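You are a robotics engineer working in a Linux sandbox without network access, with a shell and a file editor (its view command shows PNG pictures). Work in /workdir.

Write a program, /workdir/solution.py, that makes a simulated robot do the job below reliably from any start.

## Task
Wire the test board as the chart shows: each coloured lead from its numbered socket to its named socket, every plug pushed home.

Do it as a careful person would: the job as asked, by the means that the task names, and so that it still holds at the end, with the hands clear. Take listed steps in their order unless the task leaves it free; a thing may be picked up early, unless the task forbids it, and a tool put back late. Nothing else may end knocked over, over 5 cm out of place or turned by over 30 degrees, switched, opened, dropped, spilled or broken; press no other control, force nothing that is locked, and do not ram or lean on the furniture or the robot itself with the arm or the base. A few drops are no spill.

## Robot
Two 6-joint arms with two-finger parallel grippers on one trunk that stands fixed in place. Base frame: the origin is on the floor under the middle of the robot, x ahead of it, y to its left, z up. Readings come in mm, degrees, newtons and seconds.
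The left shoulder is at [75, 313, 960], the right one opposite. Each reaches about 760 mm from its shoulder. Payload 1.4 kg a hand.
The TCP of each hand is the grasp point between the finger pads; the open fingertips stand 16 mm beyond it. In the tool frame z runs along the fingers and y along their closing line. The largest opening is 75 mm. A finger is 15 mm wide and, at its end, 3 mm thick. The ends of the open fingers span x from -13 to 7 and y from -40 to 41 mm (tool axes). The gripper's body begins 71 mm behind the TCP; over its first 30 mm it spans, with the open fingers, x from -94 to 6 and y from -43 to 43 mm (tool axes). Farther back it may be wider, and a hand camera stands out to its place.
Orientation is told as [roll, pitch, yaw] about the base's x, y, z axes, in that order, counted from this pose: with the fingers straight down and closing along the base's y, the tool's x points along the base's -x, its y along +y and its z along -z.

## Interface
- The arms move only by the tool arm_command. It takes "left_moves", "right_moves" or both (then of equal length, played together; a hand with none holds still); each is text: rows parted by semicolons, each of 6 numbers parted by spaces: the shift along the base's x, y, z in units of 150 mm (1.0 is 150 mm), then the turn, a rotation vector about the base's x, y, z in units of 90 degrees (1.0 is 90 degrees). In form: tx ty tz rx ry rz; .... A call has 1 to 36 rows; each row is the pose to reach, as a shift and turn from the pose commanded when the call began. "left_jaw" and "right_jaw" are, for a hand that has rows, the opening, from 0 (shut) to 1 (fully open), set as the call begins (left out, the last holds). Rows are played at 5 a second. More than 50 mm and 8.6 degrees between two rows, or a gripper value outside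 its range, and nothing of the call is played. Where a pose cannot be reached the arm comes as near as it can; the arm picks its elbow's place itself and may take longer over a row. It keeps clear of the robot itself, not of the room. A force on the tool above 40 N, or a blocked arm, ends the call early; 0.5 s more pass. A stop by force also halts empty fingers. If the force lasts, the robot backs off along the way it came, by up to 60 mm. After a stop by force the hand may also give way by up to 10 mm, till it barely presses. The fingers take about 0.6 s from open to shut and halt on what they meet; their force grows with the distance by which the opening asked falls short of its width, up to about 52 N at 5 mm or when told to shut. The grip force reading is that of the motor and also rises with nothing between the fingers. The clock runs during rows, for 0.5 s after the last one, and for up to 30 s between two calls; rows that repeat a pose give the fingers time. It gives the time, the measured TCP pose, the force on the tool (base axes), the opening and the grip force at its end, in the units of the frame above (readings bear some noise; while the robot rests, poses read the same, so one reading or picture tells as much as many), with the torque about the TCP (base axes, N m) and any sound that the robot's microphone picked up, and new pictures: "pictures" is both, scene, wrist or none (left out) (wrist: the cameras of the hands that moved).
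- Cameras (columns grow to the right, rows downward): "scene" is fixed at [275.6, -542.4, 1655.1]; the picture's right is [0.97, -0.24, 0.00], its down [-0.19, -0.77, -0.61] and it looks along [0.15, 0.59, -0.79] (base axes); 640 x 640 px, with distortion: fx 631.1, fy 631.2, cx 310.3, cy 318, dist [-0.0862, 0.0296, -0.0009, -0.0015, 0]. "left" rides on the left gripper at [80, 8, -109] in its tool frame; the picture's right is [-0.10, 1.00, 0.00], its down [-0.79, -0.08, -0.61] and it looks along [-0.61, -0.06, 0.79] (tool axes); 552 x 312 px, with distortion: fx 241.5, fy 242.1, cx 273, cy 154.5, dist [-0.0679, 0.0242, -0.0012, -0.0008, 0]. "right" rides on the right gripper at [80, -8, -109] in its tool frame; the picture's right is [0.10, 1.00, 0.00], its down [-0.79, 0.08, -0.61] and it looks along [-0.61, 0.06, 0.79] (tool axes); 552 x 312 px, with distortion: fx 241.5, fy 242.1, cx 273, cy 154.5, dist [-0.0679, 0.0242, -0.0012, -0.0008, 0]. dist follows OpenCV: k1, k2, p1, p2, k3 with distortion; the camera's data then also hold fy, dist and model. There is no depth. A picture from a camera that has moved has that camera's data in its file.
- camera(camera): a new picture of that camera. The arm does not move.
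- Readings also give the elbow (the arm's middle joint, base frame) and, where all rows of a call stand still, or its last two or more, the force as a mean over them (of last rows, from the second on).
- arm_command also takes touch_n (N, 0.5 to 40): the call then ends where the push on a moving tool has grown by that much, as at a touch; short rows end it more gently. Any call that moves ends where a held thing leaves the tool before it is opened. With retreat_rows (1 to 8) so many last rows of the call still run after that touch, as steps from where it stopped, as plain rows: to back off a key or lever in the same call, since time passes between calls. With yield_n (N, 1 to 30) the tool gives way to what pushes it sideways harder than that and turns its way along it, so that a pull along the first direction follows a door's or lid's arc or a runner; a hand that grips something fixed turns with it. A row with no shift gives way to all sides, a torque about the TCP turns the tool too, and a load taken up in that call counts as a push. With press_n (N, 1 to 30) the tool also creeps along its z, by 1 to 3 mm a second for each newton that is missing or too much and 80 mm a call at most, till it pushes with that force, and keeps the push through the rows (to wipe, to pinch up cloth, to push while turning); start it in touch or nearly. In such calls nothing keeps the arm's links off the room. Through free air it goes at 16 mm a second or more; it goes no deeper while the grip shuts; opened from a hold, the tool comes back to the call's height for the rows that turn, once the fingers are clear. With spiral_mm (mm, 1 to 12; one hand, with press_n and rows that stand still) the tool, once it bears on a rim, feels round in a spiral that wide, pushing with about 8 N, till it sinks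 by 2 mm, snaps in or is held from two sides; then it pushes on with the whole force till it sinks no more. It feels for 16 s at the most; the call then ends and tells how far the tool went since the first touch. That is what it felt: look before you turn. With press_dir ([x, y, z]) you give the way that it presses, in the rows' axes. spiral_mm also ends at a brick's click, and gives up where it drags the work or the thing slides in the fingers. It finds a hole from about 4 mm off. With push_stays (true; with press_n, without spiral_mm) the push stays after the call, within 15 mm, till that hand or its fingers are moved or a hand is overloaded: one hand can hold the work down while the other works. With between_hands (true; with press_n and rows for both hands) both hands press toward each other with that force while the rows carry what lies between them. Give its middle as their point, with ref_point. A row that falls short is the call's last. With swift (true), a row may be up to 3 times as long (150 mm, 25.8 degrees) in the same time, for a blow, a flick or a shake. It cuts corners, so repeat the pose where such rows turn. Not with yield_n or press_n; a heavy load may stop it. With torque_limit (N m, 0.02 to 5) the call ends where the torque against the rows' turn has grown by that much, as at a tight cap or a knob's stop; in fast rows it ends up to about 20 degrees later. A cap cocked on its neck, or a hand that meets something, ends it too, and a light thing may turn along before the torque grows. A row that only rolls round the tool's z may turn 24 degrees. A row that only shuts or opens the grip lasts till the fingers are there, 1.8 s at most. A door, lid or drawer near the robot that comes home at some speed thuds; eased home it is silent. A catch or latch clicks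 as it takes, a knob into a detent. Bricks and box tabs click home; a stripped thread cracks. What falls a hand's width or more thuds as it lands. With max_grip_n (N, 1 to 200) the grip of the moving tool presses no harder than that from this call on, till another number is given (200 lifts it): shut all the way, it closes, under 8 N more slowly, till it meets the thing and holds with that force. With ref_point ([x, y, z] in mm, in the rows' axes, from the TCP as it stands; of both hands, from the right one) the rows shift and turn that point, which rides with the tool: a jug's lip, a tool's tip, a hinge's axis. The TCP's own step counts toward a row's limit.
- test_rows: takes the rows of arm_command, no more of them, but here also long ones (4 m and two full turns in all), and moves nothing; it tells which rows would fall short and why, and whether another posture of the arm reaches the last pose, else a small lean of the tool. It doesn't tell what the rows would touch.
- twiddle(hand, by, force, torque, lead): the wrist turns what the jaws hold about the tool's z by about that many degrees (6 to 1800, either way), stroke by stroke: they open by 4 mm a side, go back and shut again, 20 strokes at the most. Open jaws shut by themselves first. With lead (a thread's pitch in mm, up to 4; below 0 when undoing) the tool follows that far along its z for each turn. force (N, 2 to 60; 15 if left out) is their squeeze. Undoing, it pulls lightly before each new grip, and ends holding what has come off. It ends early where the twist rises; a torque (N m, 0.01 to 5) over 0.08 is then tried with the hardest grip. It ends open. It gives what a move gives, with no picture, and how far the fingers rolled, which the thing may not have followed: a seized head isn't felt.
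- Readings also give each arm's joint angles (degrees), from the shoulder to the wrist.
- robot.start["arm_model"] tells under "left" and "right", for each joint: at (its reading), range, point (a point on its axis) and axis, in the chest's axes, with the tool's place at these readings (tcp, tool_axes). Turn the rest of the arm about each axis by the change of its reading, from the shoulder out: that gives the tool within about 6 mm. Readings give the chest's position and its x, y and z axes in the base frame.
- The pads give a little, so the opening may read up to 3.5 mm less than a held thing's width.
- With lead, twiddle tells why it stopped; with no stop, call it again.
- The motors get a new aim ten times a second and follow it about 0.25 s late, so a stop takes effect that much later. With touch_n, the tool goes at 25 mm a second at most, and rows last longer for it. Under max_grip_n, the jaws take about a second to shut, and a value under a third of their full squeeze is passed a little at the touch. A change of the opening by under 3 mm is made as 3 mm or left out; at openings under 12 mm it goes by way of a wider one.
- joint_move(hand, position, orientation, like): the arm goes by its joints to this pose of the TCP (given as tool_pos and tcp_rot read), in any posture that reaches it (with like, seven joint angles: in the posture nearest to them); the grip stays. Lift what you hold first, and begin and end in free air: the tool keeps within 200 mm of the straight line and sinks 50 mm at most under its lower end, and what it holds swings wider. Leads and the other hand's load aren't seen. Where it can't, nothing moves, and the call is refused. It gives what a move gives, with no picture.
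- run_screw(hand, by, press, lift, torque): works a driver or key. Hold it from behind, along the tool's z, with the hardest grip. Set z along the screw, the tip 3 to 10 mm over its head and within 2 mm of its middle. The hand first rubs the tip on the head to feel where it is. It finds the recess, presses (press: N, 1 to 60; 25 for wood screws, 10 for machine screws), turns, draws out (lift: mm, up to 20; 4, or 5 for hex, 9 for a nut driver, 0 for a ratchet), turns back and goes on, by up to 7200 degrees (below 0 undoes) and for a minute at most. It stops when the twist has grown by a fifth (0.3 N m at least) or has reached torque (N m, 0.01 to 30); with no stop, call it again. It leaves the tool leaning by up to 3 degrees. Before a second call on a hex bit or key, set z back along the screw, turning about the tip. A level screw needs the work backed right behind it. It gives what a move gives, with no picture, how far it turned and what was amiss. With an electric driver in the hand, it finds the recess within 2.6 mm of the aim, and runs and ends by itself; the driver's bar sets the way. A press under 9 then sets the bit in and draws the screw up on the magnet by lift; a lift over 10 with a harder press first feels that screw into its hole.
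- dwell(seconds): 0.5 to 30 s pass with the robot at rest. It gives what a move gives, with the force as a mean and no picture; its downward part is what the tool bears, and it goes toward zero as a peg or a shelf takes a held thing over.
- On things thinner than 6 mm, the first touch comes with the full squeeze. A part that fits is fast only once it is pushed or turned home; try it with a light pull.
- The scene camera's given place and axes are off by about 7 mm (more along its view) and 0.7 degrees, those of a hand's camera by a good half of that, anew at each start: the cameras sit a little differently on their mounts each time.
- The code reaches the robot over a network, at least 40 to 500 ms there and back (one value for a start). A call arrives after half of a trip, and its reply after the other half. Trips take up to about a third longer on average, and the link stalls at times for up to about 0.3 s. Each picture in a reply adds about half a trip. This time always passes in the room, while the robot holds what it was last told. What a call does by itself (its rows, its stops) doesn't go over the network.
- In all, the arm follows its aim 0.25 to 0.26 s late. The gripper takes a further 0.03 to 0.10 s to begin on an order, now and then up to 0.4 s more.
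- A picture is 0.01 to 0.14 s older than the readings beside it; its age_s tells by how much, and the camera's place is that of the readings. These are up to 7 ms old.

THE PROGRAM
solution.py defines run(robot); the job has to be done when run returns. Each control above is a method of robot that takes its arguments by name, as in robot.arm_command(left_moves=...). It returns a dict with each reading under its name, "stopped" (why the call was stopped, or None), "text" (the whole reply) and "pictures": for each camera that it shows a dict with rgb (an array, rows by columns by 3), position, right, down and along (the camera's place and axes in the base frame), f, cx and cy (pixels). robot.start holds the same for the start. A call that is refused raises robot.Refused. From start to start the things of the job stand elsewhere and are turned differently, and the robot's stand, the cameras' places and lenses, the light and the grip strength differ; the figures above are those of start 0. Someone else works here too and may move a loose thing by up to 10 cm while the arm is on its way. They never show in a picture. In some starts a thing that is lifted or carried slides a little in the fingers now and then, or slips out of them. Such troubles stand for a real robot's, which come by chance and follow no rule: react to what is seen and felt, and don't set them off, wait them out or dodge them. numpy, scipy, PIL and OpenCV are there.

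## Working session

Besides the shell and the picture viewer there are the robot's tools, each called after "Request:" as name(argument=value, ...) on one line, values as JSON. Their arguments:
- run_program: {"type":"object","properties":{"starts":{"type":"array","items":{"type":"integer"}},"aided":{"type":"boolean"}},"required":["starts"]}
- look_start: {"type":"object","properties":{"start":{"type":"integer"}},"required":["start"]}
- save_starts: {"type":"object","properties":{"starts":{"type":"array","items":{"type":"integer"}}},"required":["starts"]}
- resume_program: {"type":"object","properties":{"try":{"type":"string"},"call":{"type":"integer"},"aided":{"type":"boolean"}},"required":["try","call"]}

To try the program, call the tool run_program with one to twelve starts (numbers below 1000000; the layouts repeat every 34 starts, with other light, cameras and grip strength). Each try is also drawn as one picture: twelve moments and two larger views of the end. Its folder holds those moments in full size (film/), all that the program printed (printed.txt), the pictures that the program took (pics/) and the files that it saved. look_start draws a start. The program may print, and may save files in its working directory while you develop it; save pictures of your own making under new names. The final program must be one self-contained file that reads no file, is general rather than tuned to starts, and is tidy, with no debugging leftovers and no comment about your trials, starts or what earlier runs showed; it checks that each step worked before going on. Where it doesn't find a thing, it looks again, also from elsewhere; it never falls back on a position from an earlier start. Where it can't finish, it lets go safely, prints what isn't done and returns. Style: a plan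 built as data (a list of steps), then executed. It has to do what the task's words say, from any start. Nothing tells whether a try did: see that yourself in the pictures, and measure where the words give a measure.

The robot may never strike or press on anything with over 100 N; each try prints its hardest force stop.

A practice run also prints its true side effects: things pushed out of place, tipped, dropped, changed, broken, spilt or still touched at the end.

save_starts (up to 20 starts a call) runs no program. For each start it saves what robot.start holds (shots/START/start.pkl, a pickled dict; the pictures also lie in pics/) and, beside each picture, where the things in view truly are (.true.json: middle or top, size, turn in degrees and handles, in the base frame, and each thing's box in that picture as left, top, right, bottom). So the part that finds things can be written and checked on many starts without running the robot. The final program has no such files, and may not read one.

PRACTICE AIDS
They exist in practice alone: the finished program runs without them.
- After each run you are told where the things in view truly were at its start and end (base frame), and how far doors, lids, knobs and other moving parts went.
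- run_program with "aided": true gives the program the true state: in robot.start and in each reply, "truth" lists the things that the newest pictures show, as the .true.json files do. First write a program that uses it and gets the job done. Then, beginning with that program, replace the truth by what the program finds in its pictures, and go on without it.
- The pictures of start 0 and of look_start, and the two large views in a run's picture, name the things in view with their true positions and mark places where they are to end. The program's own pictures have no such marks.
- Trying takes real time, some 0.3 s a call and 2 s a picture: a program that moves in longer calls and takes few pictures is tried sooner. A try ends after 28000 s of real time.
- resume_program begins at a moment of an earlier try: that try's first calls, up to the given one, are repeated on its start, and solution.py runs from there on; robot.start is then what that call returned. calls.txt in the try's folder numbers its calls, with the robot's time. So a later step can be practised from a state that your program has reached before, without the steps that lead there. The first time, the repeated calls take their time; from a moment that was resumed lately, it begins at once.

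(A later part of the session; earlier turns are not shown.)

```bash
cd /workdir; cat src/c_see.py src/d_motion.py
```

```text
# ---------------------------------------------------------------- colours
# As shares of the white of the board's labels.

COLOURS = {"red": (0.82, 0.28, 0.27), "green": (0.27, 0.64, 0.38), "blue": (0.27, 0.45, 0.80),
           "orange": (0.95, 0.55, 0.25), "purple": (0.53, 0.34, 0.74), "brown": (0.53, 0.35, 0.25),
           "white": (1.0, 1.0, 1.0), "yellow": (1.02, 0.86, 0.26)}


def label_white(view, board):
    """The colours that this picture gives to the white of the number labels."""
    spots = [mouth(Socket(False, index)) * [1, 1, 0] + [NUMBER_LABEL[:, 0].mean(), y, 0]
             for index in range(SOCKETS) for y in (-11, 11)]
    pixels = view.pixels(place(board, spots))
    return view.sample(pixels)[view.shows(pixels)]


def unlike(shades, colour, light=0.45):
    """How far shades are from a colour; brightness counts less than hue."""
    ratio = np.log((shades + 0.05) / np.add(colour, 0.05))
    level = ratio.mean(-1)
    return np.hypot(dist(ratio, level[..., None]) / 0.25, level / light)


# ---------------------------------------------------------------- the chart
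# Its frame: origin in the middle of the card's foot, z up the card, y to its left, x out of its back.

Lead = namedtuple("Lead", "colour numbered named")

CHART_LEAN, CHART_PITCH = 30.0, 50.0
CHART_CARD = ((-5.0, -220.0, 0.0), (150.0, 220.0, 320.0))
CHART_ROWS = ((83.0, 14.5), (231.0, 11.5))  # each row's height on the card, and half that of its squares
CHART_SQUARES = np.array([[(0.0, ((SOCKETS - 1) / 2 - index) * CHART_PITCH, z) for index in range(SOCKETS)]
                          for z, _ in CHART_ROWS])
CHART_PAPER = CHART_SQUARES[:, :, None] + np.array([[0, CHART_PITCH / 2, 0], [0, -CHART_PITCH / 2, 0]])


def chart_model(eye):
    rows = []
    for squares, (_, half) in zip(CHART_SQUARES, CHART_ROWS):
        for middle, side, t in itertools.product(squares, (1, -1), (-8, 8)):
            rows += [np.r_[middle + [0, side * 14.5, t], UP], np.r_[middle + [0, t, side * half], 0, 1, 0]]
    points, along = np.split(np.array(rows), 2, axis=1)
    return Edges(points, along, np.ones((len(eye), len(points))), None)


def read_chart(view, board):
    """The chart's pose, and the colour of each of its squares against its paper (nan where it doesn't show)."""
    feet = place(board, np.stack(np.mgrid[170:380:8, -260:261:8, -15:-14], -1).reshape(-1, 3))
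    found = []
    for yaw in range(-35, 36, 5):
        R = board.R @ rz(yaw) @ ry(CHART_LEAN)
        pixels = view.pixels(feet[:, None, None] + CHART_SQUARES @ R.T)
        beside = view.pixels(feet[:, None, None, None] + CHART_PAPER @ R.T)
        squares, paper = view.sample(pixels), view.sample(beside)
        contrast = dist(paper, squares[..., None, :]).min(-1) - dist(paper[..., 0, :], paper[..., 1, :])
        score = (contrast.clip(-30, 60) * view.shows(pixels) * view.shows(beside).all(-1)).sum((1, 2))
        found += [(score[k], feet[k], R) for k in np.argsort(-score)[:2]]
    _, p, R = max(found, key=lambda item: item[0])
    starts = p + CHART_PITCH * np.arange(-2, 3)[:, None] * R[:, 1]
    p, R, support = fit_poses([view], starts, np.tile(R, (5, 1, 1)), chart_model, Pose(p, R),
                              spread_of([15, 100, 8], 4, R), (6, 5, 4, 3, 2, 2))
    chart = Pose(p[support.argmax()], R[support.argmax()])
    pixels, beside = view.pixels(place(chart, CHART_SQUARES)), view.pixels(place(chart, CHART_PAPER))
    shown = view.shows(pixels) & view.shows(beside).all(-1) & (support.max() > 60)
    return chart, np.where(shown[..., None], view.sample(pixels) / view.sample(beside).mean(2), np.nan)


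def leads_of(squares):
    """The leads that the chart's two rows of coloured squares ask for; None if a square is in doubt."""
    if np.isnan(squares).any():
        return None
    costs = [np.array([unlike(row, colour) for colour in COLOURS.values()]) for row in squares]
    orders = [linear_sum_assignment(cost)[1] for cost in costs]
    if any((cost.argmin(1) != order).any() for cost, order in zip(costs, orders)):
        return None
    return [Lead(colour, Socket(False, int(low)), Socket(True, int(high))) for colour, low, high in zip(COLOURS, *orders)]


# ---------------------------------------------------------------- finding plugs

Plug = namedtuple("Plug", "pose support")

PLUG_MIDDLE = np.array([0.0, 0.0, -12.0])


def spot_plugs(view, plane, half, colour, turns, count):
    """Where a plane shows something like a plug: a coloured body with a black boot.

    The search covers half mm each way along the plane's x and y, with the plug turned by any of
    turns from x. Gives the bodies' middles and the ways that they point.
    """
    cell = 1.5
    flat = np.stack(np.mgrid[-half[0] - 30:half[0] + 30:cell, -half[1] - 30:half[1] + 30:cell, 0:1], -1)[:, :, 0]
    pixels = view.pixels(place(plane, flat))
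    shades, shown = view.sample(pixels) / view.white, view.shows(pixels)
    like = np.float32(np.exp(-unlike(shades, COLOURS[colour]) ** 2 / 2) * shown)
    dark = np.float32(np.clip((0.55 - shades.max(-1)) / 0.3, 0, 1) * shown)
    around = np.stack(np.mgrid[-30:30.1:cell, -30:30.1:cell], -1)
    scores = []
    for turn in turns:
        x, y = np.moveaxis(around @ rz(turn)[:2, :2], -1, 0)
        y = np.abs(y)

        def mean(image, inside):
            return cv2.filter2D(image, -1, np.float32(inside) / inside.sum())

        body = mean(like, (np.abs(x) < 10) & (y < 6)) - 0.6 * mean(like, (np.abs(x) < 14) & (y > 12) & (y < 17))
        boot = mean(dark, (np.abs(x + 16.5) < 3.5) & (y < 3)) - 0.7 * mean(dark, (np.abs(x + 19) < 5) & (y > 8) & (y < 12))
        scores.append(np.maximum(body, 0) * (np.maximum(boot, 0) + 0.1))
    scores = np.array(scores)
    best, which = scores.max(0), scores.argmax(0)
    rows, columns = np.nonzero((best == cv2.dilate(best, np.ones((11, 11)))) & (best > 0.015))
    return [(place(plane, flat[i, j]), plane.R @ rz(turns[which[i, j]])[:, 0])
            for i, j in sorted(zip(rows, columns), key=lambda at: -best[at])[:count]]


def plug_at(middle, tip, wide):
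    """The pose of a plug from its body's middle, the way its tip points and about that of its wide side."""
    narrow = unit(np.cross(tip, wide))
    R = np.c_[np.cross(narrow, tip), narrow, tip]
    return Pose(middle - R @ PLUG_MIDDLE, R)


def fit_plug(views, starts, spread, reaches=(5, 4, 3, 2, 2, 1.5, 1.5)):
    """The best fit of a plug from several starting poses, each with this spread."""
    p, R = np.array([pose.p for pose in starts]), np.array([pose.R for pose in starts])
    p, R, support = fit_poses(views, p, R, plug_model, Pose(p, R), spread, reaches)
    best = support.argmax()
    return Plug(Pose(p[best], R[best]), support[best])


def plug_shades(view, plug):
    """The colours of a plug's body, on the face that the camera sees best, of its boot and of its tip; nan if hidden."""
    eye = (view.pose.p - plug.p) @ plug.R
    out = np.eye(3)[np.abs(eye[:2]).argmax()]
    across, face = np.cross(out, UP), out * np.sign(eye)
    shades = []
    for offset, half, heights in ((face * BODY[1], 3, (-7, -12, -17)), (face * 3, 1, (-27, -28.5, -30)),
                                  (face * TIP[1], 1.5, (3.5, 5, 6.5))):
        points = np.array([offset + t * across + z * UP for t in (-half, 0, half) for z in heights])
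        pixels = view.pixels(place(plug, points))
        shown = view.shows(pixels) & ~(box_hides(eye, points, BODY[0] - 1, BODY[1] + 1) & (half < 3))
        shades.append(np.median(view.sample(pixels)[shown], 0) / view.white if shown.sum() > 4 else np.full(3, np.nan))
    return shades


def looks_like(view, plug, colour, ground=None):
    """Whether what shows of a plug at this pose has the right colours."""
    body, boot, end = plug_shades(view, plug)
    rivals = COLOURS if ground is None else {**COLOURS, "ground": ground}
    return (unlike(body, COLOURS[colour]) < 1.2 and min(rivals, key=lambda name: unlike(body, rivals[name])) == colour
            and not boot.min() > 0.5 * body.min() + 0.15 and not unlike(end, COLOURS["white"]) > 1.5)


def lying_plugs(view, colour, middle, half, z=TABLE_Z + 7):
    """The plugs of one colour that lie about a place, the clearest first."""
    plugs = []
    for spot, tip in spot_plugs(view, Pose(np.r_[middle[:2], z + 2], np.eye(3)), half, colour, range(0, 360, 15), 5):
        starts = [plug_at(spot - 2 * UP + step * tip, rz(turn) @ tip, np.cross(UP, tip))
                  for step in (-4, 0, 4) for turn in (-10, 10)]
        plug = fit_plug([view], starts, spread_of([5, 5, 1.5], [5, 5, 12]))
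        around = view.pixels(spot + np.array([rz(turn) @ [32, 0, -9] for turn in range(0, 360, 20)]))
        if (plug.support > 38 and looks_like(view, plug.pose, colour, np.median(view.sample(around), 0) / view.white)
                and all(dist(plug.pose.p, other.pose.p) > 10 for other in plugs)):
            plugs.append(plug)
    return sorted(plugs, key=lambda plug: -plug.support)


def crossing(eyes, points, guess):
    """Where the lines from eyes through points come nearest to each other; the guess settles what they leave open."""
    across = [np.eye(3) - np.outer(way, way) for way in unit(np.subtract(points, eyes))]
    return np.linalg.solve(sum(across) + 0.002 * np.eye(3), sum(a @ eye for a, eye in zip(across, eyes)) + 0.002 * guess)


def sight_axes(view, point):
    """Axes for a plane that faces the camera at a point: x downward, z along the line of sight."""
    way = unit(point - view.pose.p)
    level = unit(np.cross(way, -UP))
    return np.c_[np.cross(level, way), level, way]


def hanging_plug(views, colour, middle, half):
    """The plug that hangs within about half mm of a place, from one or more views; None if there is none."""
    eyes, starts = [view.pose.p for view in views], []
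    spots = [spot_plugs(view, Pose(middle, sight_axes(view, middle)), (half, half), colour, range(-90, 91, 10), 2)
             for view in views]
    for pick in itertools.product(*spots):
        point = crossing(eyes, [spot for spot, _ in pick], middle)
        normals = unit([np.cross(spot - eye, tip) for eye, (spot, tip) in zip(eyes, pick)])
        tip = unit(np.linalg.solve(normals.T @ normals + 0.05 * np.eye(3), -UP))
        if dist(point, middle) < 2 * half + 20:
            starts += [plug_at(point, tip, rz(roll)[:, 0]) for roll in range(0, 180, 30)]
    if not starts:
        return None
    p, R = np.array([pose.p for pose in starts]), np.array([pose.R for pose in starts])
    total, track = 0.0, []
    for view in views:
        spread = spread_of([4, 4, 0.5 if len(views) > 1 else 8], 8, sight_axes(view, middle))
        p, R, support = fit_poses([view], p, R, plug_model, Pose(p, R), spread, (6, 5, 4, 3, 2, 2, 1.5, 1.5))
        total = total + support
        track.append(p + R @ PLUG_MIDDLE)
    best = total.argmax()
    seen = [middles[best] for middles in track]
    way = unit(seen[-1] - eyes[-1])
    depth = 0.5 * (crossing(eyes, seen, seen[-1]) - seen[-1]) @ way
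    plug = Plug(Pose(p[best] + depth * way, R[best]), total[best] / len(views))
    return plug if plug.support > 42 else None


def held_at(slant, point):
    """The pose, in the tool's frame, of a plug held by its wide side, its shoulder at point, slanted from the fingers."""
    tip = ry(slant) @ UP
    return Pose(np.array(point, float), np.c_[[0, 1, 0], np.cross(tip, [0, 1, 0]), tip])


def slant_of(held):
    return np.degrees(np.arctan2(held.R[0, 2], held.R[2, 2]))


def held_plug(view, tool, held, across=0.4, along=2.0, slant=1.5):
    """Where the plug sits in the fingers, from about where it sat; the numbers tell how unsure that is."""
    guess = compose(tool, held)
    starts = [Pose(guess.p + step * along * guess.R[:, 2], guess.R @ rx(turn * slant))
              for step in (-1.3, -0.65, 0, 0.65, 1.3) for turn in (-1, 0, 1)]
    p, R, support = fit_poses([view], np.array([pose.p for pose in starts]), np.array([pose.R for pose in starts]), plug_model,
                              guess, spread_of([0.7, across, along], [slant, 1.5, 1.5], guess.R), (5, 4, 3, 2, 2, 1.5, 1.5, 1.5))
    best = support.argmax()
    return Plug(compose(inverse(tool), Pose(p[best], R[best])), support[best])


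# ---------------------------------------------------------------- motion

# Balls (x, y, z, radius) that cover the gripper in the tool's frame; a finger's y counts from its pad.
FINGER_BALLS = np.array([(-2, 1.5, 9, 7.5), (-6, 3, -4, 11), (-11, 6, -20, 16), (-14, 10, -44, 22), (-42, 8, -46, 17),
                         (-72, 8, -58, 18)], float)
PALM_BALLS = np.array([(x, y, -82, 30) for x in (-18, -70) for y in (-22, 22)] +
                      [(-44, 0, -120, 35), (-44, 0, -166, 42), (92, 0, -120, 22), (55, 0, -112, 12), (20, 0, -110, 15)], float)
WORLD = Pose(np.zeros(3), np.eye(3))
FURNITURE = {"table": (WORLD, (-500, -2000, 0), (2000, 2000, TABLE_Z)), "stand": (WORLD, (-500, -480, 840), (150, 480, 900))}
CLEAR = 25.0


def between(hand, start, goal, part, by_joints):
    if by_joints:
        first, last = joints(hand, start)[0], joints(hand, goal)[0]
        return forward(hand, first + (last - first) * part)[0]
    return Pose(start.p + (goal.p - start.p) * part, rotmat(rotvec(goal.R @ start.R.T) * part) @ start.R)


def gap(first, second):
    return (dist(first[:, None, :3], second[:, :3]) - first[:, 3:] - second[:, 3]).min()


class Arm:
    """What is known of one arm: its joint offsets, its flex under its weight, its camera's mount, its load."""

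    def __init__(self, hand):
        self.hand = hand
        self.offset, self.flex = np.zeros(6), np.zeros(6)
        self.mount = self.seen_mount = self.white = None
        self.hanging = 0.0

    def balls(self, pose, width):
        """Balls that cover the arm and the lead that hangs from it."""
        _, upper, elbow, fore, wrist, _ = forward(self.hand, joints(self.hand, pose)[0])[2]
        finger = FINGER_BALLS + [0, width / 2, 0, 0]
        gripper = np.r_[finger, finger * [1, -1, 1, 1], PALM_BALLS]
        parts = np.linspace(0, 1, 6)[:, None]
        links = np.r_[upper + parts[1:] * (elbow - upper), elbow + parts * (fore - elbow), [(fore + wrist) / 2]]
        lead = pose.p - np.arange(self.hanging, 40, -30)[:, None] * UP
        return np.r_[np.c_[place(pose, gripper[:, :3]), gripper[:, 3]], np.c_[links, [48] * 5 + [53] * 5 + [48, 75]],
                     np.c_[lead, np.full(len(lead), 15)]]

    def slip(self, q):
        """How far the joints truly are beyond their readings."""
        tool, axes, places = forward(self.hand, q)
        lever = (axes * np.cross(place(tool, [0, 0, -120]) - places, -UP)).sum(1)
        return self.offset + self.flex * lever / 300

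    def true(self, read):
        q = joints(self.hand, read)[0]
        return forward(self.hand, q + self.slip(q))[0]

    def command(self, pose):
        q = joints(self.hand, pose)[0]
        return forward(self.hand, q - self.slip(q - self.offset))[0]

    def room(self, *poses):
        """The least room left to a joint's limit at these poses; below 0 if one is out of reach."""
        least = np.inf
        for pose in poses:
            q, excess = joints(self.hand, pose)
            q = q - self.offset
            least = min(least, (q - JOINT_RANGE[:, 0]).min(), (JOINT_RANGE[:, 1] - q).min(), -50 * excess or np.inf)
        return least


class Arms:
    """Drives both arms. Poses given and returned are true ones, as far as the arms' errors are known."""

    def __init__(self, robot):
        self.robot = robot
        self.readings = dict(robot.start)
        self.arm = {hand: Arm(hand) for hand in HANDS}
        self.sent = {hand: self.read(hand) for hand in HANDS}
        self.boxes = dict(FURNITURE)
        self.chance = np.random.default_rng(0)

    def read(self, hand):
        turn = Rotation.from_euler("xyz", self.readings[hand + "_tcp_rot"], degrees=True)
        return Pose(np.array(self.readings[hand + "_tool_pos"], float), turn.as_matrix() @ DOWN)

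    def pose(self, hand):
        return self.arm[hand].true(self.read(hand))

    def aim(self, hand):
        return self.arm[hand].true(self.sent[hand])

    def width(self, hand):
        return self.readings[hand + "_gripper_width"]

    def look(self, hand):
        reply = self.robot.camera(camera=hand)
        self.readings.update(reply)
        picture, arm = reply["pictures"][hand], self.arm[hand]
        if arm.mount is None:
            camera = Pose(np.array(picture["position"], float),
                          np.array([picture["right"], picture["down"], picture["along"]], float).T)
            arm.mount = arm.seen_mount = fit_mount([picture], compose(inverse(self.read(hand)), camera))
        view = View(picture, compose(self.pose(hand), arm.mount), arm.white)
        view.covered = hand_mask(view, self.pose(hand), self.width(hand))
        return view

    def play(self, paths, opening=None, **options):
        """Runs rows of poses, one list for each moving hand; tells whether all were played."""
        paths = {hand: [self.arm[hand].command(pose) for pose in path] for hand, path in paths.items()}
        for first in range(0, len(next(iter(paths.values()))), 24):
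            request = {}
            for hand, path in paths.items():
                start = self.sent[hand]
                rows = [np.r_[(pose.p - start.p) / 150, rotvec(pose.R @ start.R.T) / (np.pi / 2)]
                        for pose in path[first:first + 24]]
                request[hand + "_moves"] = "; ".join(" ".join(f"{v:.5f}" for v in row) for row in rows)
                if opening and hand in opening and first == 0:
                    request[hand + "_jaw"] = min(opening[hand] / OPEN, 1.0)
            reply = self.robot.arm_command(**request, **options)
            self.readings.update(reply)
            short = reply["stopped"] or "out of reach" in reply["text"]
            for hand, path in paths.items():
                self.sent[hand] = self.read(hand) if short else path[first:first + 24][-1]
            if short:
                return False
        return True

    def move(self, goals, by_joints=False, step=40.0, rest=0, **options):
        """Takes hands to their goals along a straight line, or evenly in their joints."""
        count = 1
        while True:
            paths = {hand: [between(hand, self.aim(hand), goal, k / count, by_joints) for k in range(count + 1)]
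                     for hand, goal in goals.items()}
            excess = max(max(dist(b.p, a.p) / step, angle_of(b.R @ a.R.T) / min(7.5, step / 5))
                         for path in paths.values() for a, b in zip(path, path[1:]))
            if excess <= 1:
                return self.play({hand: path[1:] + path[-1:] * rest for hand, path in paths.items()}, **options)
            count = max(count + 1, int(count * excess))

    def margin(self, poses, nearer=None):
        """The room that is left, in mm, if hands stood at these poses: to joint limits, things and each other.

        nearer tells by how much the hands may come nearer than usual to a named box, or to each other.
        """
        nearer = nearer or {}
        least = min(4 * self.arm[hand].room(pose) for hand, pose in poses.items())
        if least < 0:
            return least - 100
        balls = {hand: self.arm[hand].balls(poses[hand] if hand in poses else self.aim(hand), self.width(hand)) for hand in HANDS}
        moved = np.concatenate([balls[hand] for hand in poses])
        for name, (frame, low, high) in self.boxes.items():
            local = (moved[:, :3] - frame.p) @ frame.R
            least = min(least, (dist(local, np.clip(local, low, high)) - moved[:, 3]).min() + nearer.get(name, 0))
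        return min(least, gap(*balls.values()) + nearer.get("hands", 0))

    def travel(self, goals, apart=(0.0, np.inf), step=40.0, **nearer):
        """Takes hands to their goals round all obstacles, their distance kept within apart."""
        def margin(poses):
            span = dist(*(poses[hand].p if hand in poses else self.aim(hand).p for hand in HANDS))
            return min(self.margin(poses, nearer), CLEAR + span - apart[0], CLEAR + apart[1] - span)

        def way(first, last):
            """Whether the straight way (False) or that by joints (True) is free; None if neither is."""
            length = max(dist(first[h].p, last[h].p) + 3 * angle_of(first[h].R @ last[h].R.T) for h in goals)
            parts = sorted(np.linspace(0, 1, int(length / 25) + 3), key=lambda part: abs(part - 0.5))
            for by_joints in (False, True):
                if all(margin({h: between(h, first[h], last[h], part, by_joints) for h in goals}) > need for part in parts):
                    return by_joints
            return None

        def detours():
            yield []
            for rise in (60, 120, 200):
                yield [{hand: shifted(poses[hand], rise * UP) for hand in goals} for poses in (start, goals)]
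            for size in np.linspace(0.2, 2.0, 600):
                yield [{hand: Pose(middle.p + size * self.chance.normal([0, 30 * SIDE[hand], 20], 60),
                                   rotmat(self.chance.normal(0, 0.2 * size, 3)) @ middle.R)
                        for hand in goals for middle in [between(hand, start[hand], goals[hand], part, True)]}
                       for part in np.sort(self.chance.random(self.chance.integers(1, 3)))]

        start = {hand: self.aim(hand) for hand in goals}
        need = min(CLEAR, margin(start) - 4, margin(goals) - 4)
        if margin(goals) < 0:
            raise Failed("a pose is out of reach")
        for stops in detours():
            legs = list(zip([start] + stops, stops + [goals]))
            if all(margin(stop) > need for stop in stops) and all(way(*leg) is not None for leg in legs):
                if not all(self.move(leg[1], way(*leg), step, 2 * (leg[1] is goals)) for leg in legs):
                    raise Failed("an arm was stopped on its way")
                return
        raise Failed("no free way was found")

    def best(self, options, enough=CLEAR, **nearer):
        """Of options in order of liking, each a list of hand poses, the first with enough room, else the roomiest."""
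        most, choice = 0.0, None
        for option in options:
            least = np.inf
            for poses in option:
                least = min(least, self.margin(poses, nearer))
                if least <= most:
                    break
            if least > most:
                most, choice = least, option
            if most >= enough:
                break
        if choice is None:
            raise Failed("no pose with room enough was found")
        return choice

    def wait(self, seconds):
        self.readings.update(self.robot.dwell(seconds=seconds))

    def grip(self, hand, width, force=200, rows=4):
        self.play({hand: [self.aim(hand)] * rows}, opening={hand: width}, max_grip_n=force)
        return self.width(hand)

    def settle(self, hand, goal, within=0.6, tries=4):
        """Works against the joints' friction and sag until the tool reads at its goal."""
        for _ in range(tries):
            here, aim = self.pose(hand), self.aim(hand)
            if dist(goal.p, here.p) < within and angle_of(goal.R @ here.R.T) < 2 * within:
                break
            turn = rotmat(0.7 * rotvec(goal.R @ here.R.T))
            self.move({hand: Pose(aim.p + 0.9 * (goal.p - here.p), turn @ aim.R)}, rest=2)
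```

```bash
cd /workdir; cat src/e_survey.py src/dev.py exp.py T.py build.sh L
```

```text
# ---------------------------------------------------------------- finding the board and the arms' errors

Sighting = namedtuple("Sighting", "hand read board")  # a tool reading, and the board in that camera's frame

GOOD_BOARD = 250.0
HOME = {hand: Pose(np.array([280.0, 430.0 * SIDE[hand], 1000.0]), pointing(0, 0)) for hand in HANDS}
FLEX = np.array([0.0, 0.2, 0.6, 1.0, 1.0, 0.5])


def calibrate(arms, sightings):
    """Sets the arms' errors so that all sightings agree on one level board, and gives that board."""
    doubt = np.r_[0.5, 0.5, 0.6, 4, 4, 4, 0.6, 0.8, 0.8, 0.8, 0.3, 0.3, 0.3]
    mounts = {hand: arms.arm[hand].seen_mount for hand in HANDS if arms.arm[hand].seen_mount}
    middle = [NAMED_X / 2, 0, SOCKET_Z / 2]

    def apply(x):
        for (hand, mount), y in zip(mounts.items(), x[3:].reshape(len(mounts), -1) * doubt):
            arm = arms.arm[hand]
            arm.offset, arm.flex = y[:6], FLEX * (1 + y[6])
            arm.mount = Pose(mount.p + y[7:10], rotmat(np.radians(y[10:])) @ mount.R)
        return Pose(np.array([x[0], x[1], BOARD_Z]), rz(x[2]))

    def misfit(x):
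        board, rows = apply(x), [x[3:], [x[2] / 5]]
        for hand, read, seen in sightings:
            seen = compose(compose(arms.arm[hand].true(read), arms.arm[hand].mount), seen)
            rows += [place(seen, middle) - place(board, middle), np.degrees(rotvec(seen.R @ board.R.T)) * 4]
        return np.concatenate(rows)

    start = np.r_[450.0, 50.0, 0.0, np.zeros(len(mounts) * len(doubt))]
    return apply(least_squares(misfit, least_squares(misfit, start).x, loss="soft_l1", f_scale=2.0).x)


def aimed_at(target, R, distance, lead=0.3):
    """The tool pose whose camera has the target just clear of its fingertips."""
    return Pose(target - R @ (np.array([80.0, 0.0, -109.0]) + distance * unit([-lead, 0, 1])), R)


def survey(arms):
    """Shows the board to each hand's camera from several postures; gives the board."""
    sightings, board = [], None
    arms.travel(HOME)
    for hand in HANDS:
        s, whites = SIDE[hand], []
        places = [(330, 100 * s), (300, 20 * s), (380, 180 * s)]
        if board is not None:
            places.insert(0, (np.clip(board.p[0] - 110, 270, 380), s * np.clip(s * board.p[1] + 30, -40, 200)))
        for x, y in places:
            arms.travel(*arms.best([{hand: Pose(np.array([x, y, 1010.0]), pointing(-10 * s, tilt))}] for tilt in range(5, 45, 4)))
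            view = arms.look(hand)
            seen, support = seek_board(view)
            if support > GOOD_BOARD:
                break
        else:
            raise Failed("the board was not found")
        for posture in (None, (0, 35, 240), (-45, 42, 260), (25, 15, 250), (-60, 10, 280), (0, 40, 200)):
            if posture:
                yaw, tilt, distance = posture
                arms.travel(*arms.best([{hand: aimed_at(place(board, [50, s * y, 10]), pointing(s * yaw * k, tilt + more), distance)}]
                                       for k in (1, 0.5, 0, -1) for more in (0, 10, 20) for y in (0, 40, 80, 120)))
                view = arms.look(hand)
                seen, support = fit_board(view, board, 6.0)
            if support > GOOD_BOARD:
                sightings.append(Sighting(hand, arms.read(hand), compose(inverse(view.pose), seen)))
                board = calibrate(arms, sightings)
                whites += list(label_white(view, seen))
        arms.arm[hand].white = np.median(whites, 0)
        arms.travel({hand: HOME[hand]})
    return board


def study_chart(arms, board):
    """Looks at the chart until all its squares have been read; gives its pose and the leads that it asks for."""
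    chart = Pose(place(board, [260, 0, -15]), board.R @ ry(CHART_LEAN))
    first = "left" if board.p[1] > 0 else "right"
    for hand in (first, OTHER[first]):
        for yaw, distance, lead in ((0, 520, 0.38), (0, 560, 0.34), (-15, 520, 0.38), (15, 520, 0.42), (0, 460, 0.36)):
            target, facing = place(chart, [0, 0, 160]), heading(chart.R[:, 0]) + yaw
            arms.travel(*arms.best([{hand: aimed_at(target, pointing(facing - SIDE[hand] * turn, tilt), distance - less, lead)}]
                                   for less in (0, 50, 100) for turn in (0, 10, 20, 30) for tilt in (48, 40, 56)))
            seen, squares = read_chart(arms.look(hand), board)
            if np.isfinite(squares[..., 0]).sum() > SOCKETS:
                chart = seen
            leads = leads_of(squares)
            if leads:
                arms.travel({hand: HOME[hand]})
                return chart, leads
        arms.travel({hand: HOME[hand]})
    raise Failed("the chart could not be read")


def look_down(arms, hand, target, distance):
    """A picture of a place on the table, from as steeply above as the arm can."""
    toward = heading(target - shoulder(hand))
    arms.travel(*arms.best([{hand: aimed_at(target, pointing(toward + turn, tilt), distance)}]
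                           for tilt in range(-10, 60, 5) for turn in (0, 30, -30, 90, -90)))
    return arms.look(hand)


# ---- development hooks (not in the final file)
import pickle, time
def fmt(x):
    if isinstance(x,Pose): return str(np.round(x.p,1).tolist())+str(np.round(np.degrees(rotvec(x.R)),1).tolist())
    if isinstance(x,np.ndarray): return np.round(x,1).tolist()
    if isinstance(x,(float,np.floating)): return round(float(x),2)
    return x
def log(*a):
    with open('log.txt','a') as f: print(*[fmt(x) for x in a],file=f)
def rpy(R): return Rotation.from_matrix(R@DOWN).as_euler('xyz',degrees=True)
_play,_look=Arms.play,Arms.look
_n=[0]
def play(s,paths,opening=None,**o):
    ok=_play(s,paths,opening,**o); r=s.readings
    for h in paths:
        log('  mv',h[0],'t',r['t'],s.pose(h).p,rpy(s.pose(h).R),'err',s.pose(h).p-paths[h][-1].p,'F',r.get(h+'_mean force',r[h+'_contact_force']),'w',s.width(h),(r['stopped'] or '')[:90],[l[:150] for l in r['text'].split('\n') if not l.startswith(('left_','right_','t:','chest')) and 'joints allow' not in l and 'stopped' not in l] or '')
    r.pop('left_mean force',None); r.pop('right_mean force',None)
    return ok
def look(s,h):
    v=_look(s,h); _n[0]+=1; v.n=_n[0]
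    pickle.dump(dict(s.readings,hand=h,white=v.white,cam=tuple(v.pose),tools={k:tuple(s.pose(k)) for k in HANDS}),open('v%03d.pkl'%_n[0],'wb'))
    log('  look',h[0],_n[0],[(t['name'],t['centre'],t['yaw'],t['tilt']) for t in s.readings.get('truth',[]) if 'plug' in t['name'] and t['centre'][2]>765] or '')
    return v
Arms.play,Arms.look=play,look
def spy(name,show):
    f=globals()[name]
    def g(*a,**k):
        t=time.process_time(); r=f(*a,**k); log(name,'%.1fs'%(time.process_time()-t),*show(r,*a)); return r
    globals()[name]=g
spy('seek_board',lambda r,*a:r)
spy('calibrate',lambda r,arms,s:(r,s[-1].hand,arms.arm[s[-1].hand].offset,arms.arm[s[-1].hand].mount.p,'res',np.array([dist(compose(compose(arms.arm[x.hand].true(x.read),arms.arm[x.hand].mount),x.board).p,r.p) for x in s])))
def restore(robot,f):
    b,arm,sent=pickle.load(open('/workdir/runs/'+f,'rb')); a=Arms(robot)
    for h in HANDS:
        vars(a.arm[h]).update(arm[h]); a.arm[h].mount=Pose(*arm[h]['mount']); a.arm[h].seen_mount=Pose(*arm[h]['seen_mount']); a.sent[h]=Pose(*sent[h])
    return a,Pose(*b)
def store(a,b,f='state.pkl'):
    pickle.dump((tuple(b),{h:vars(a.arm[h])|{k:tuple(getattr(a.arm[h],k)) for k in ('mount','seen_mount')} for h in HANDS},{h:tuple(a.sent[h]) for h in HANDS}),open(f,'wb'))
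def tru(v,colour):
    return [(t['centre'],t['yaw'],t['tilt']) for t in getattr(v,'truth',[]) if t['name']==colour+' plug']
spy('hanging_plug',lambda r,views,colour,middle,half:(len(views),'exp',middle)+((r.support,place(r.pose,PLUG_MIDDLE),'wide',wrap(heading(r.pose.R[:,0]),180),'lean',np.degrees(np.arccos(-r.pose.R[2,2]))) if r else ('NONE',)))
spy('lying_plugs',lambda r,v,c,*a:(c,[(int(p.support),place(p.pose,PLUG_MIDDLE).round().tolist(),round(heading(p.pose.R[:,2]))) for p in r]))
spy('held_plug',lambda r,v,tool,*a:(r.support,r.pose.p,'slant',slant_of(r.pose),'lean',np.degrees(np.arccos(-(tool.R@r.pose.R)[2,2])),'centre',place(compose(tool,r.pose),[0,0,-11.5])))
spy('read_chart',lambda r,*a:(r[0],np.isnan(r[1][...,0]).sum()))
def pack(x):
    if isinstance(x,Pose): return ('Pose',x.p,x.R)
    if isinstance(x,Socket): return ('Socket',*x)
    if isinstance(x,Lead): return ('Lead',x.colour,pack(x.numbered),pack(x.named))
    if isinstance(x,(View,Arm,Job)): return (type(x).__name__,{k:pack(v) for k,v in vars(x).items() if k!='arms'})
    if isinstance(x,dict): return {k:pack(v) for k,v in x.items()}
    if isinstance(x,(list,set,tuple)): return (type(x).__name__,[pack(v) for v in x])
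    return x
def unpack(x):
    if isinstance(x,dict): return {k:unpack(v) for k,v in x.items()}
    if not isinstance(x,tuple): return x
    if x[0] in('Pose','Socket','Lead'): return globals()[x[0]](*[unpack(v) for v in x[1:]])
    if x[0] in('list','set','tuple'): return dict(list=list,set=set,tuple=tuple)[x[0]](unpack(v) for v in x[1])
    o=object.__new__(globals()[x[0]]); vars(o).update(unpack(x[1])); return o
_calls=[0]
class Counted:
    def __init__(s,r): s.r=r; s.start=r.start; s.Refused=r.Refused
    def __getattr__(s,k):
        def f(**a): _calls[0]+=1; return getattr(s.r,k)(**a)
        return f
def keep(job,name=''):
    a=job.arms; log('KEEP',name,'call',_calls[0],'real',time.strftime('%H:%M:%S'),'t',a.readings['t'],job.grips)
    pickle.dump(pack([job,a.arm,a.sent,a.boxes,_calls[0],_n[0]]),open('job%04d.pkl'%_calls[0],'wb'))
def again(robot,run,call):
    a=Arms(Counted(robot)); job,a.arm,a.sent,a.boxes,_calls[0],_n[0]=unpack(pickle.load(open('/workdir/runs/%s/job%04d.pkl'%(run,call),'rb'))); job.arms=a
    return job
spy('on_board',lambda r,job,hand,board:('tip',place(r,[0,0,10]),'slant',slant_of(job.held)))
def guarded(f):
    def run(robot):
        try: f(robot)
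        except Exception as e:
            import traceback; log('FAILED',traceback.format_exc()[-700:])
    return run
spy('fit_plug',lambda r,*a:(r.support,place(r.pose,PLUG_MIDDLE)) if len(a[1])==9 else ([],))
def wire(job,colour,h):
    lead=[l for l in job.leads if l.colour==colour][0]
    pick_up(job,lead); keep(job,'picked')
    share_ends(job,lead,h); keep(job,'shared')
    plug_in(job,h,lead.named); keep(job,'in')
    hand_over(job,lead,h); keep(job,'handed')
    plug_in(job,h,lead.numbered); keep(job,'in')
    job.arms.travel({h:aimed_at(place(job.board,[50,0,30]),pointing(0,35),300)},board=30); job.arms.look(h); job.arms.travel(HOME); keep(job,'done')
@guarded
def run(robot):
    job=Job(Arms(Counted(robot))); job.set_board(survey(job.arms))
    chart,job.leads=study_chart(job.arms,job.board); job.set_chart(chart); scan_table(job); keep(job,'scanned')
    wire(job,'red' if job.board.p[0]<440 else 'green','left')
# offline helpers
import glob,pickle,time,sys,os
exec(''.join(open(f).read() for f in sorted(glob.glob('/workdir/src/[a-z]_*.py'))))
np.set_printoptions(precision=1,suppress=True,linewidth=170)
def rpy(R): return Rotation.from_matrix(R@DOWN).as_euler('xyz',degrees=True)
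def load(f,h=None):
    d=pickle.load(open(f,'rb')); h=h or d.get('hand') or list(d['pictures'])[0]; pc=d['pictures'][h]
    cam=Pose(*d['cam']) if 'cam' in d else Pose(np.array(pc['position']),np.array([pc['right'],pc['down'],pc['along']]).T)
    v=View(pc,cam,d.get('white')); v.d=d; v.hand=h; v.name=f.split('/')[-2]+'/'+f.split('/')[-1][:-4]
    v.tool=Pose(*d['tools'][h]) if 'tools' in d else Pose(np.array(d[h+'_tool_pos']),Rotation.from_euler('xyz',d[h+'_tcp_rot'],degrees=True).as_matrix()@DOWN); v.width=d[h+'_gripper_width']
    v.covered=hand_mask(v,v.tool,v.width); return v
def draw(v,items=(),k=1.5,box=None,mask=False,text='',gain=1):
    im=np.clip(v.rgb[...,::-1]*gain,0,255).astype(np.uint8)
    x0,y0,x1,y1=box or (0,0,552,312)
    im=cv2.copyMakeBorder(im,200,200,200,200,0)[y0+200:y1+200,x0+200:x1+200]
    im=cv2.resize(im,None,fx=k,fy=k,interpolation=cv2.INTER_CUBIC)
    def P(u): return tuple(int(round(a)) for a in (np.array(u)-[x0,y0]+.5)*k-.5)
    if mask:
        for c in cv2.findContours(v.covered,cv2.RETR_LIST,cv2.CHAIN_APPROX_SIMPLE)[0]: cv2.polylines(im,[np.array([P(u[0]) for u in c])],True,(0,255,255))
    for it in items:
        if isinstance(it,tuple) and len(it)==2 and callable(it[0]):
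            m,ps=it; e=m((ps.R.T@(v.pose.p-ps.p))[None]); pts=e.points[0] if e.points.ndim==3 else e.points
            for u in v.pixels(place(ps,pts[e.weight[0]>.2])): cv2.circle(im,P(u),1,(255,0,255) if m is board_model else (0,255,0),-1)
        else:
            for u in v.pixels(np.atleast_2d(it)): cv2.circle(im,P(u),3,(255,255,0),1)
    im=np.ascontiguousarray(im[::-1,::-1]); cv2.putText(im,v.name+' '+text,(2,12),0,.42,(255,0,255),1); return im
def sheet(ims,cols,out='/workdir/v/m1.png'):
    ims=list(ims); ims+=[ims[0]*0]*(-len(ims)%cols); cv2.imwrite(out,np.vstack([np.hstack(ims[i:i+cols]) for i in range(0,len(ims),cols)]))
def board_of(run): return Pose(*pickle.load(open(f'runs/{run}/state.pkl','rb'))[0])
def whites(run):
    W={}
    for h,n in(('left',6),('right',12)):
        v=load(f'runs/{run}/v{n-2:03d}.pkl'); W[h]=np.median(label_white(v,fit_board(v,board_of(run),6)[0]),0)
    return W
def whites(run):
    b=board_of(run); V=[load(f'runs/{run}/v{n:03d}.pkl') for n in (3,4,5,6,9,10,11,12)]
    return {h:np.median(np.concatenate([label_white(v,fit_board(v,b,6)[0]) for v in V if v.hand==h]),0) for h in HANDS}
exec(open('/workdir/src/dev.py').read().split('def pack(x)')[1].join(['def pack(x)','']).split('_calls=')[0])
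class Fake:
    def __init__(s,d): s.start=d
def job_of(run,call,look=None):
    f=sorted(glob.glob(f'/workdir/runs/{run}/v*.pkl'))[0]
    a=Arms(Fake(pickle.load(open(f,'rb')))); job,a.arm,a.sent,a.boxes,_,_=unpack(pickle.load(open('/workdir/runs/%s/job%04d.pkl'%(run,call),'rb'))); job.arms=a
    return job
#!/bin/bash
# build.sh [experiment.py]: dev build; build.sh final: final build
cd /workdir
if [ "$1" = final ]; then cat src/[a-z]_*.py > solution.py; else cat src/[a-z]_*.py src/dev.py $1 > solution.py; fi
python3 -c "import solution"
#!/bin/bash
# L run n [regex] [width]: tail of a run's log (compacted)
grep -v '\[\]$' /workdir/runs/$1/log.txt | grep -vE '^  look . [0-9]+ $|^ *(~|\^|File|Traceback|raise|$)' | grep -E "${3:-.}" | tail -n $2 | sed -E 's/\.0([],) ])/\1/g; s/, / /g; s/ plug.//g; s/[()\x27]//g; s/^ +//' | cut -c1-${4:-190}
```

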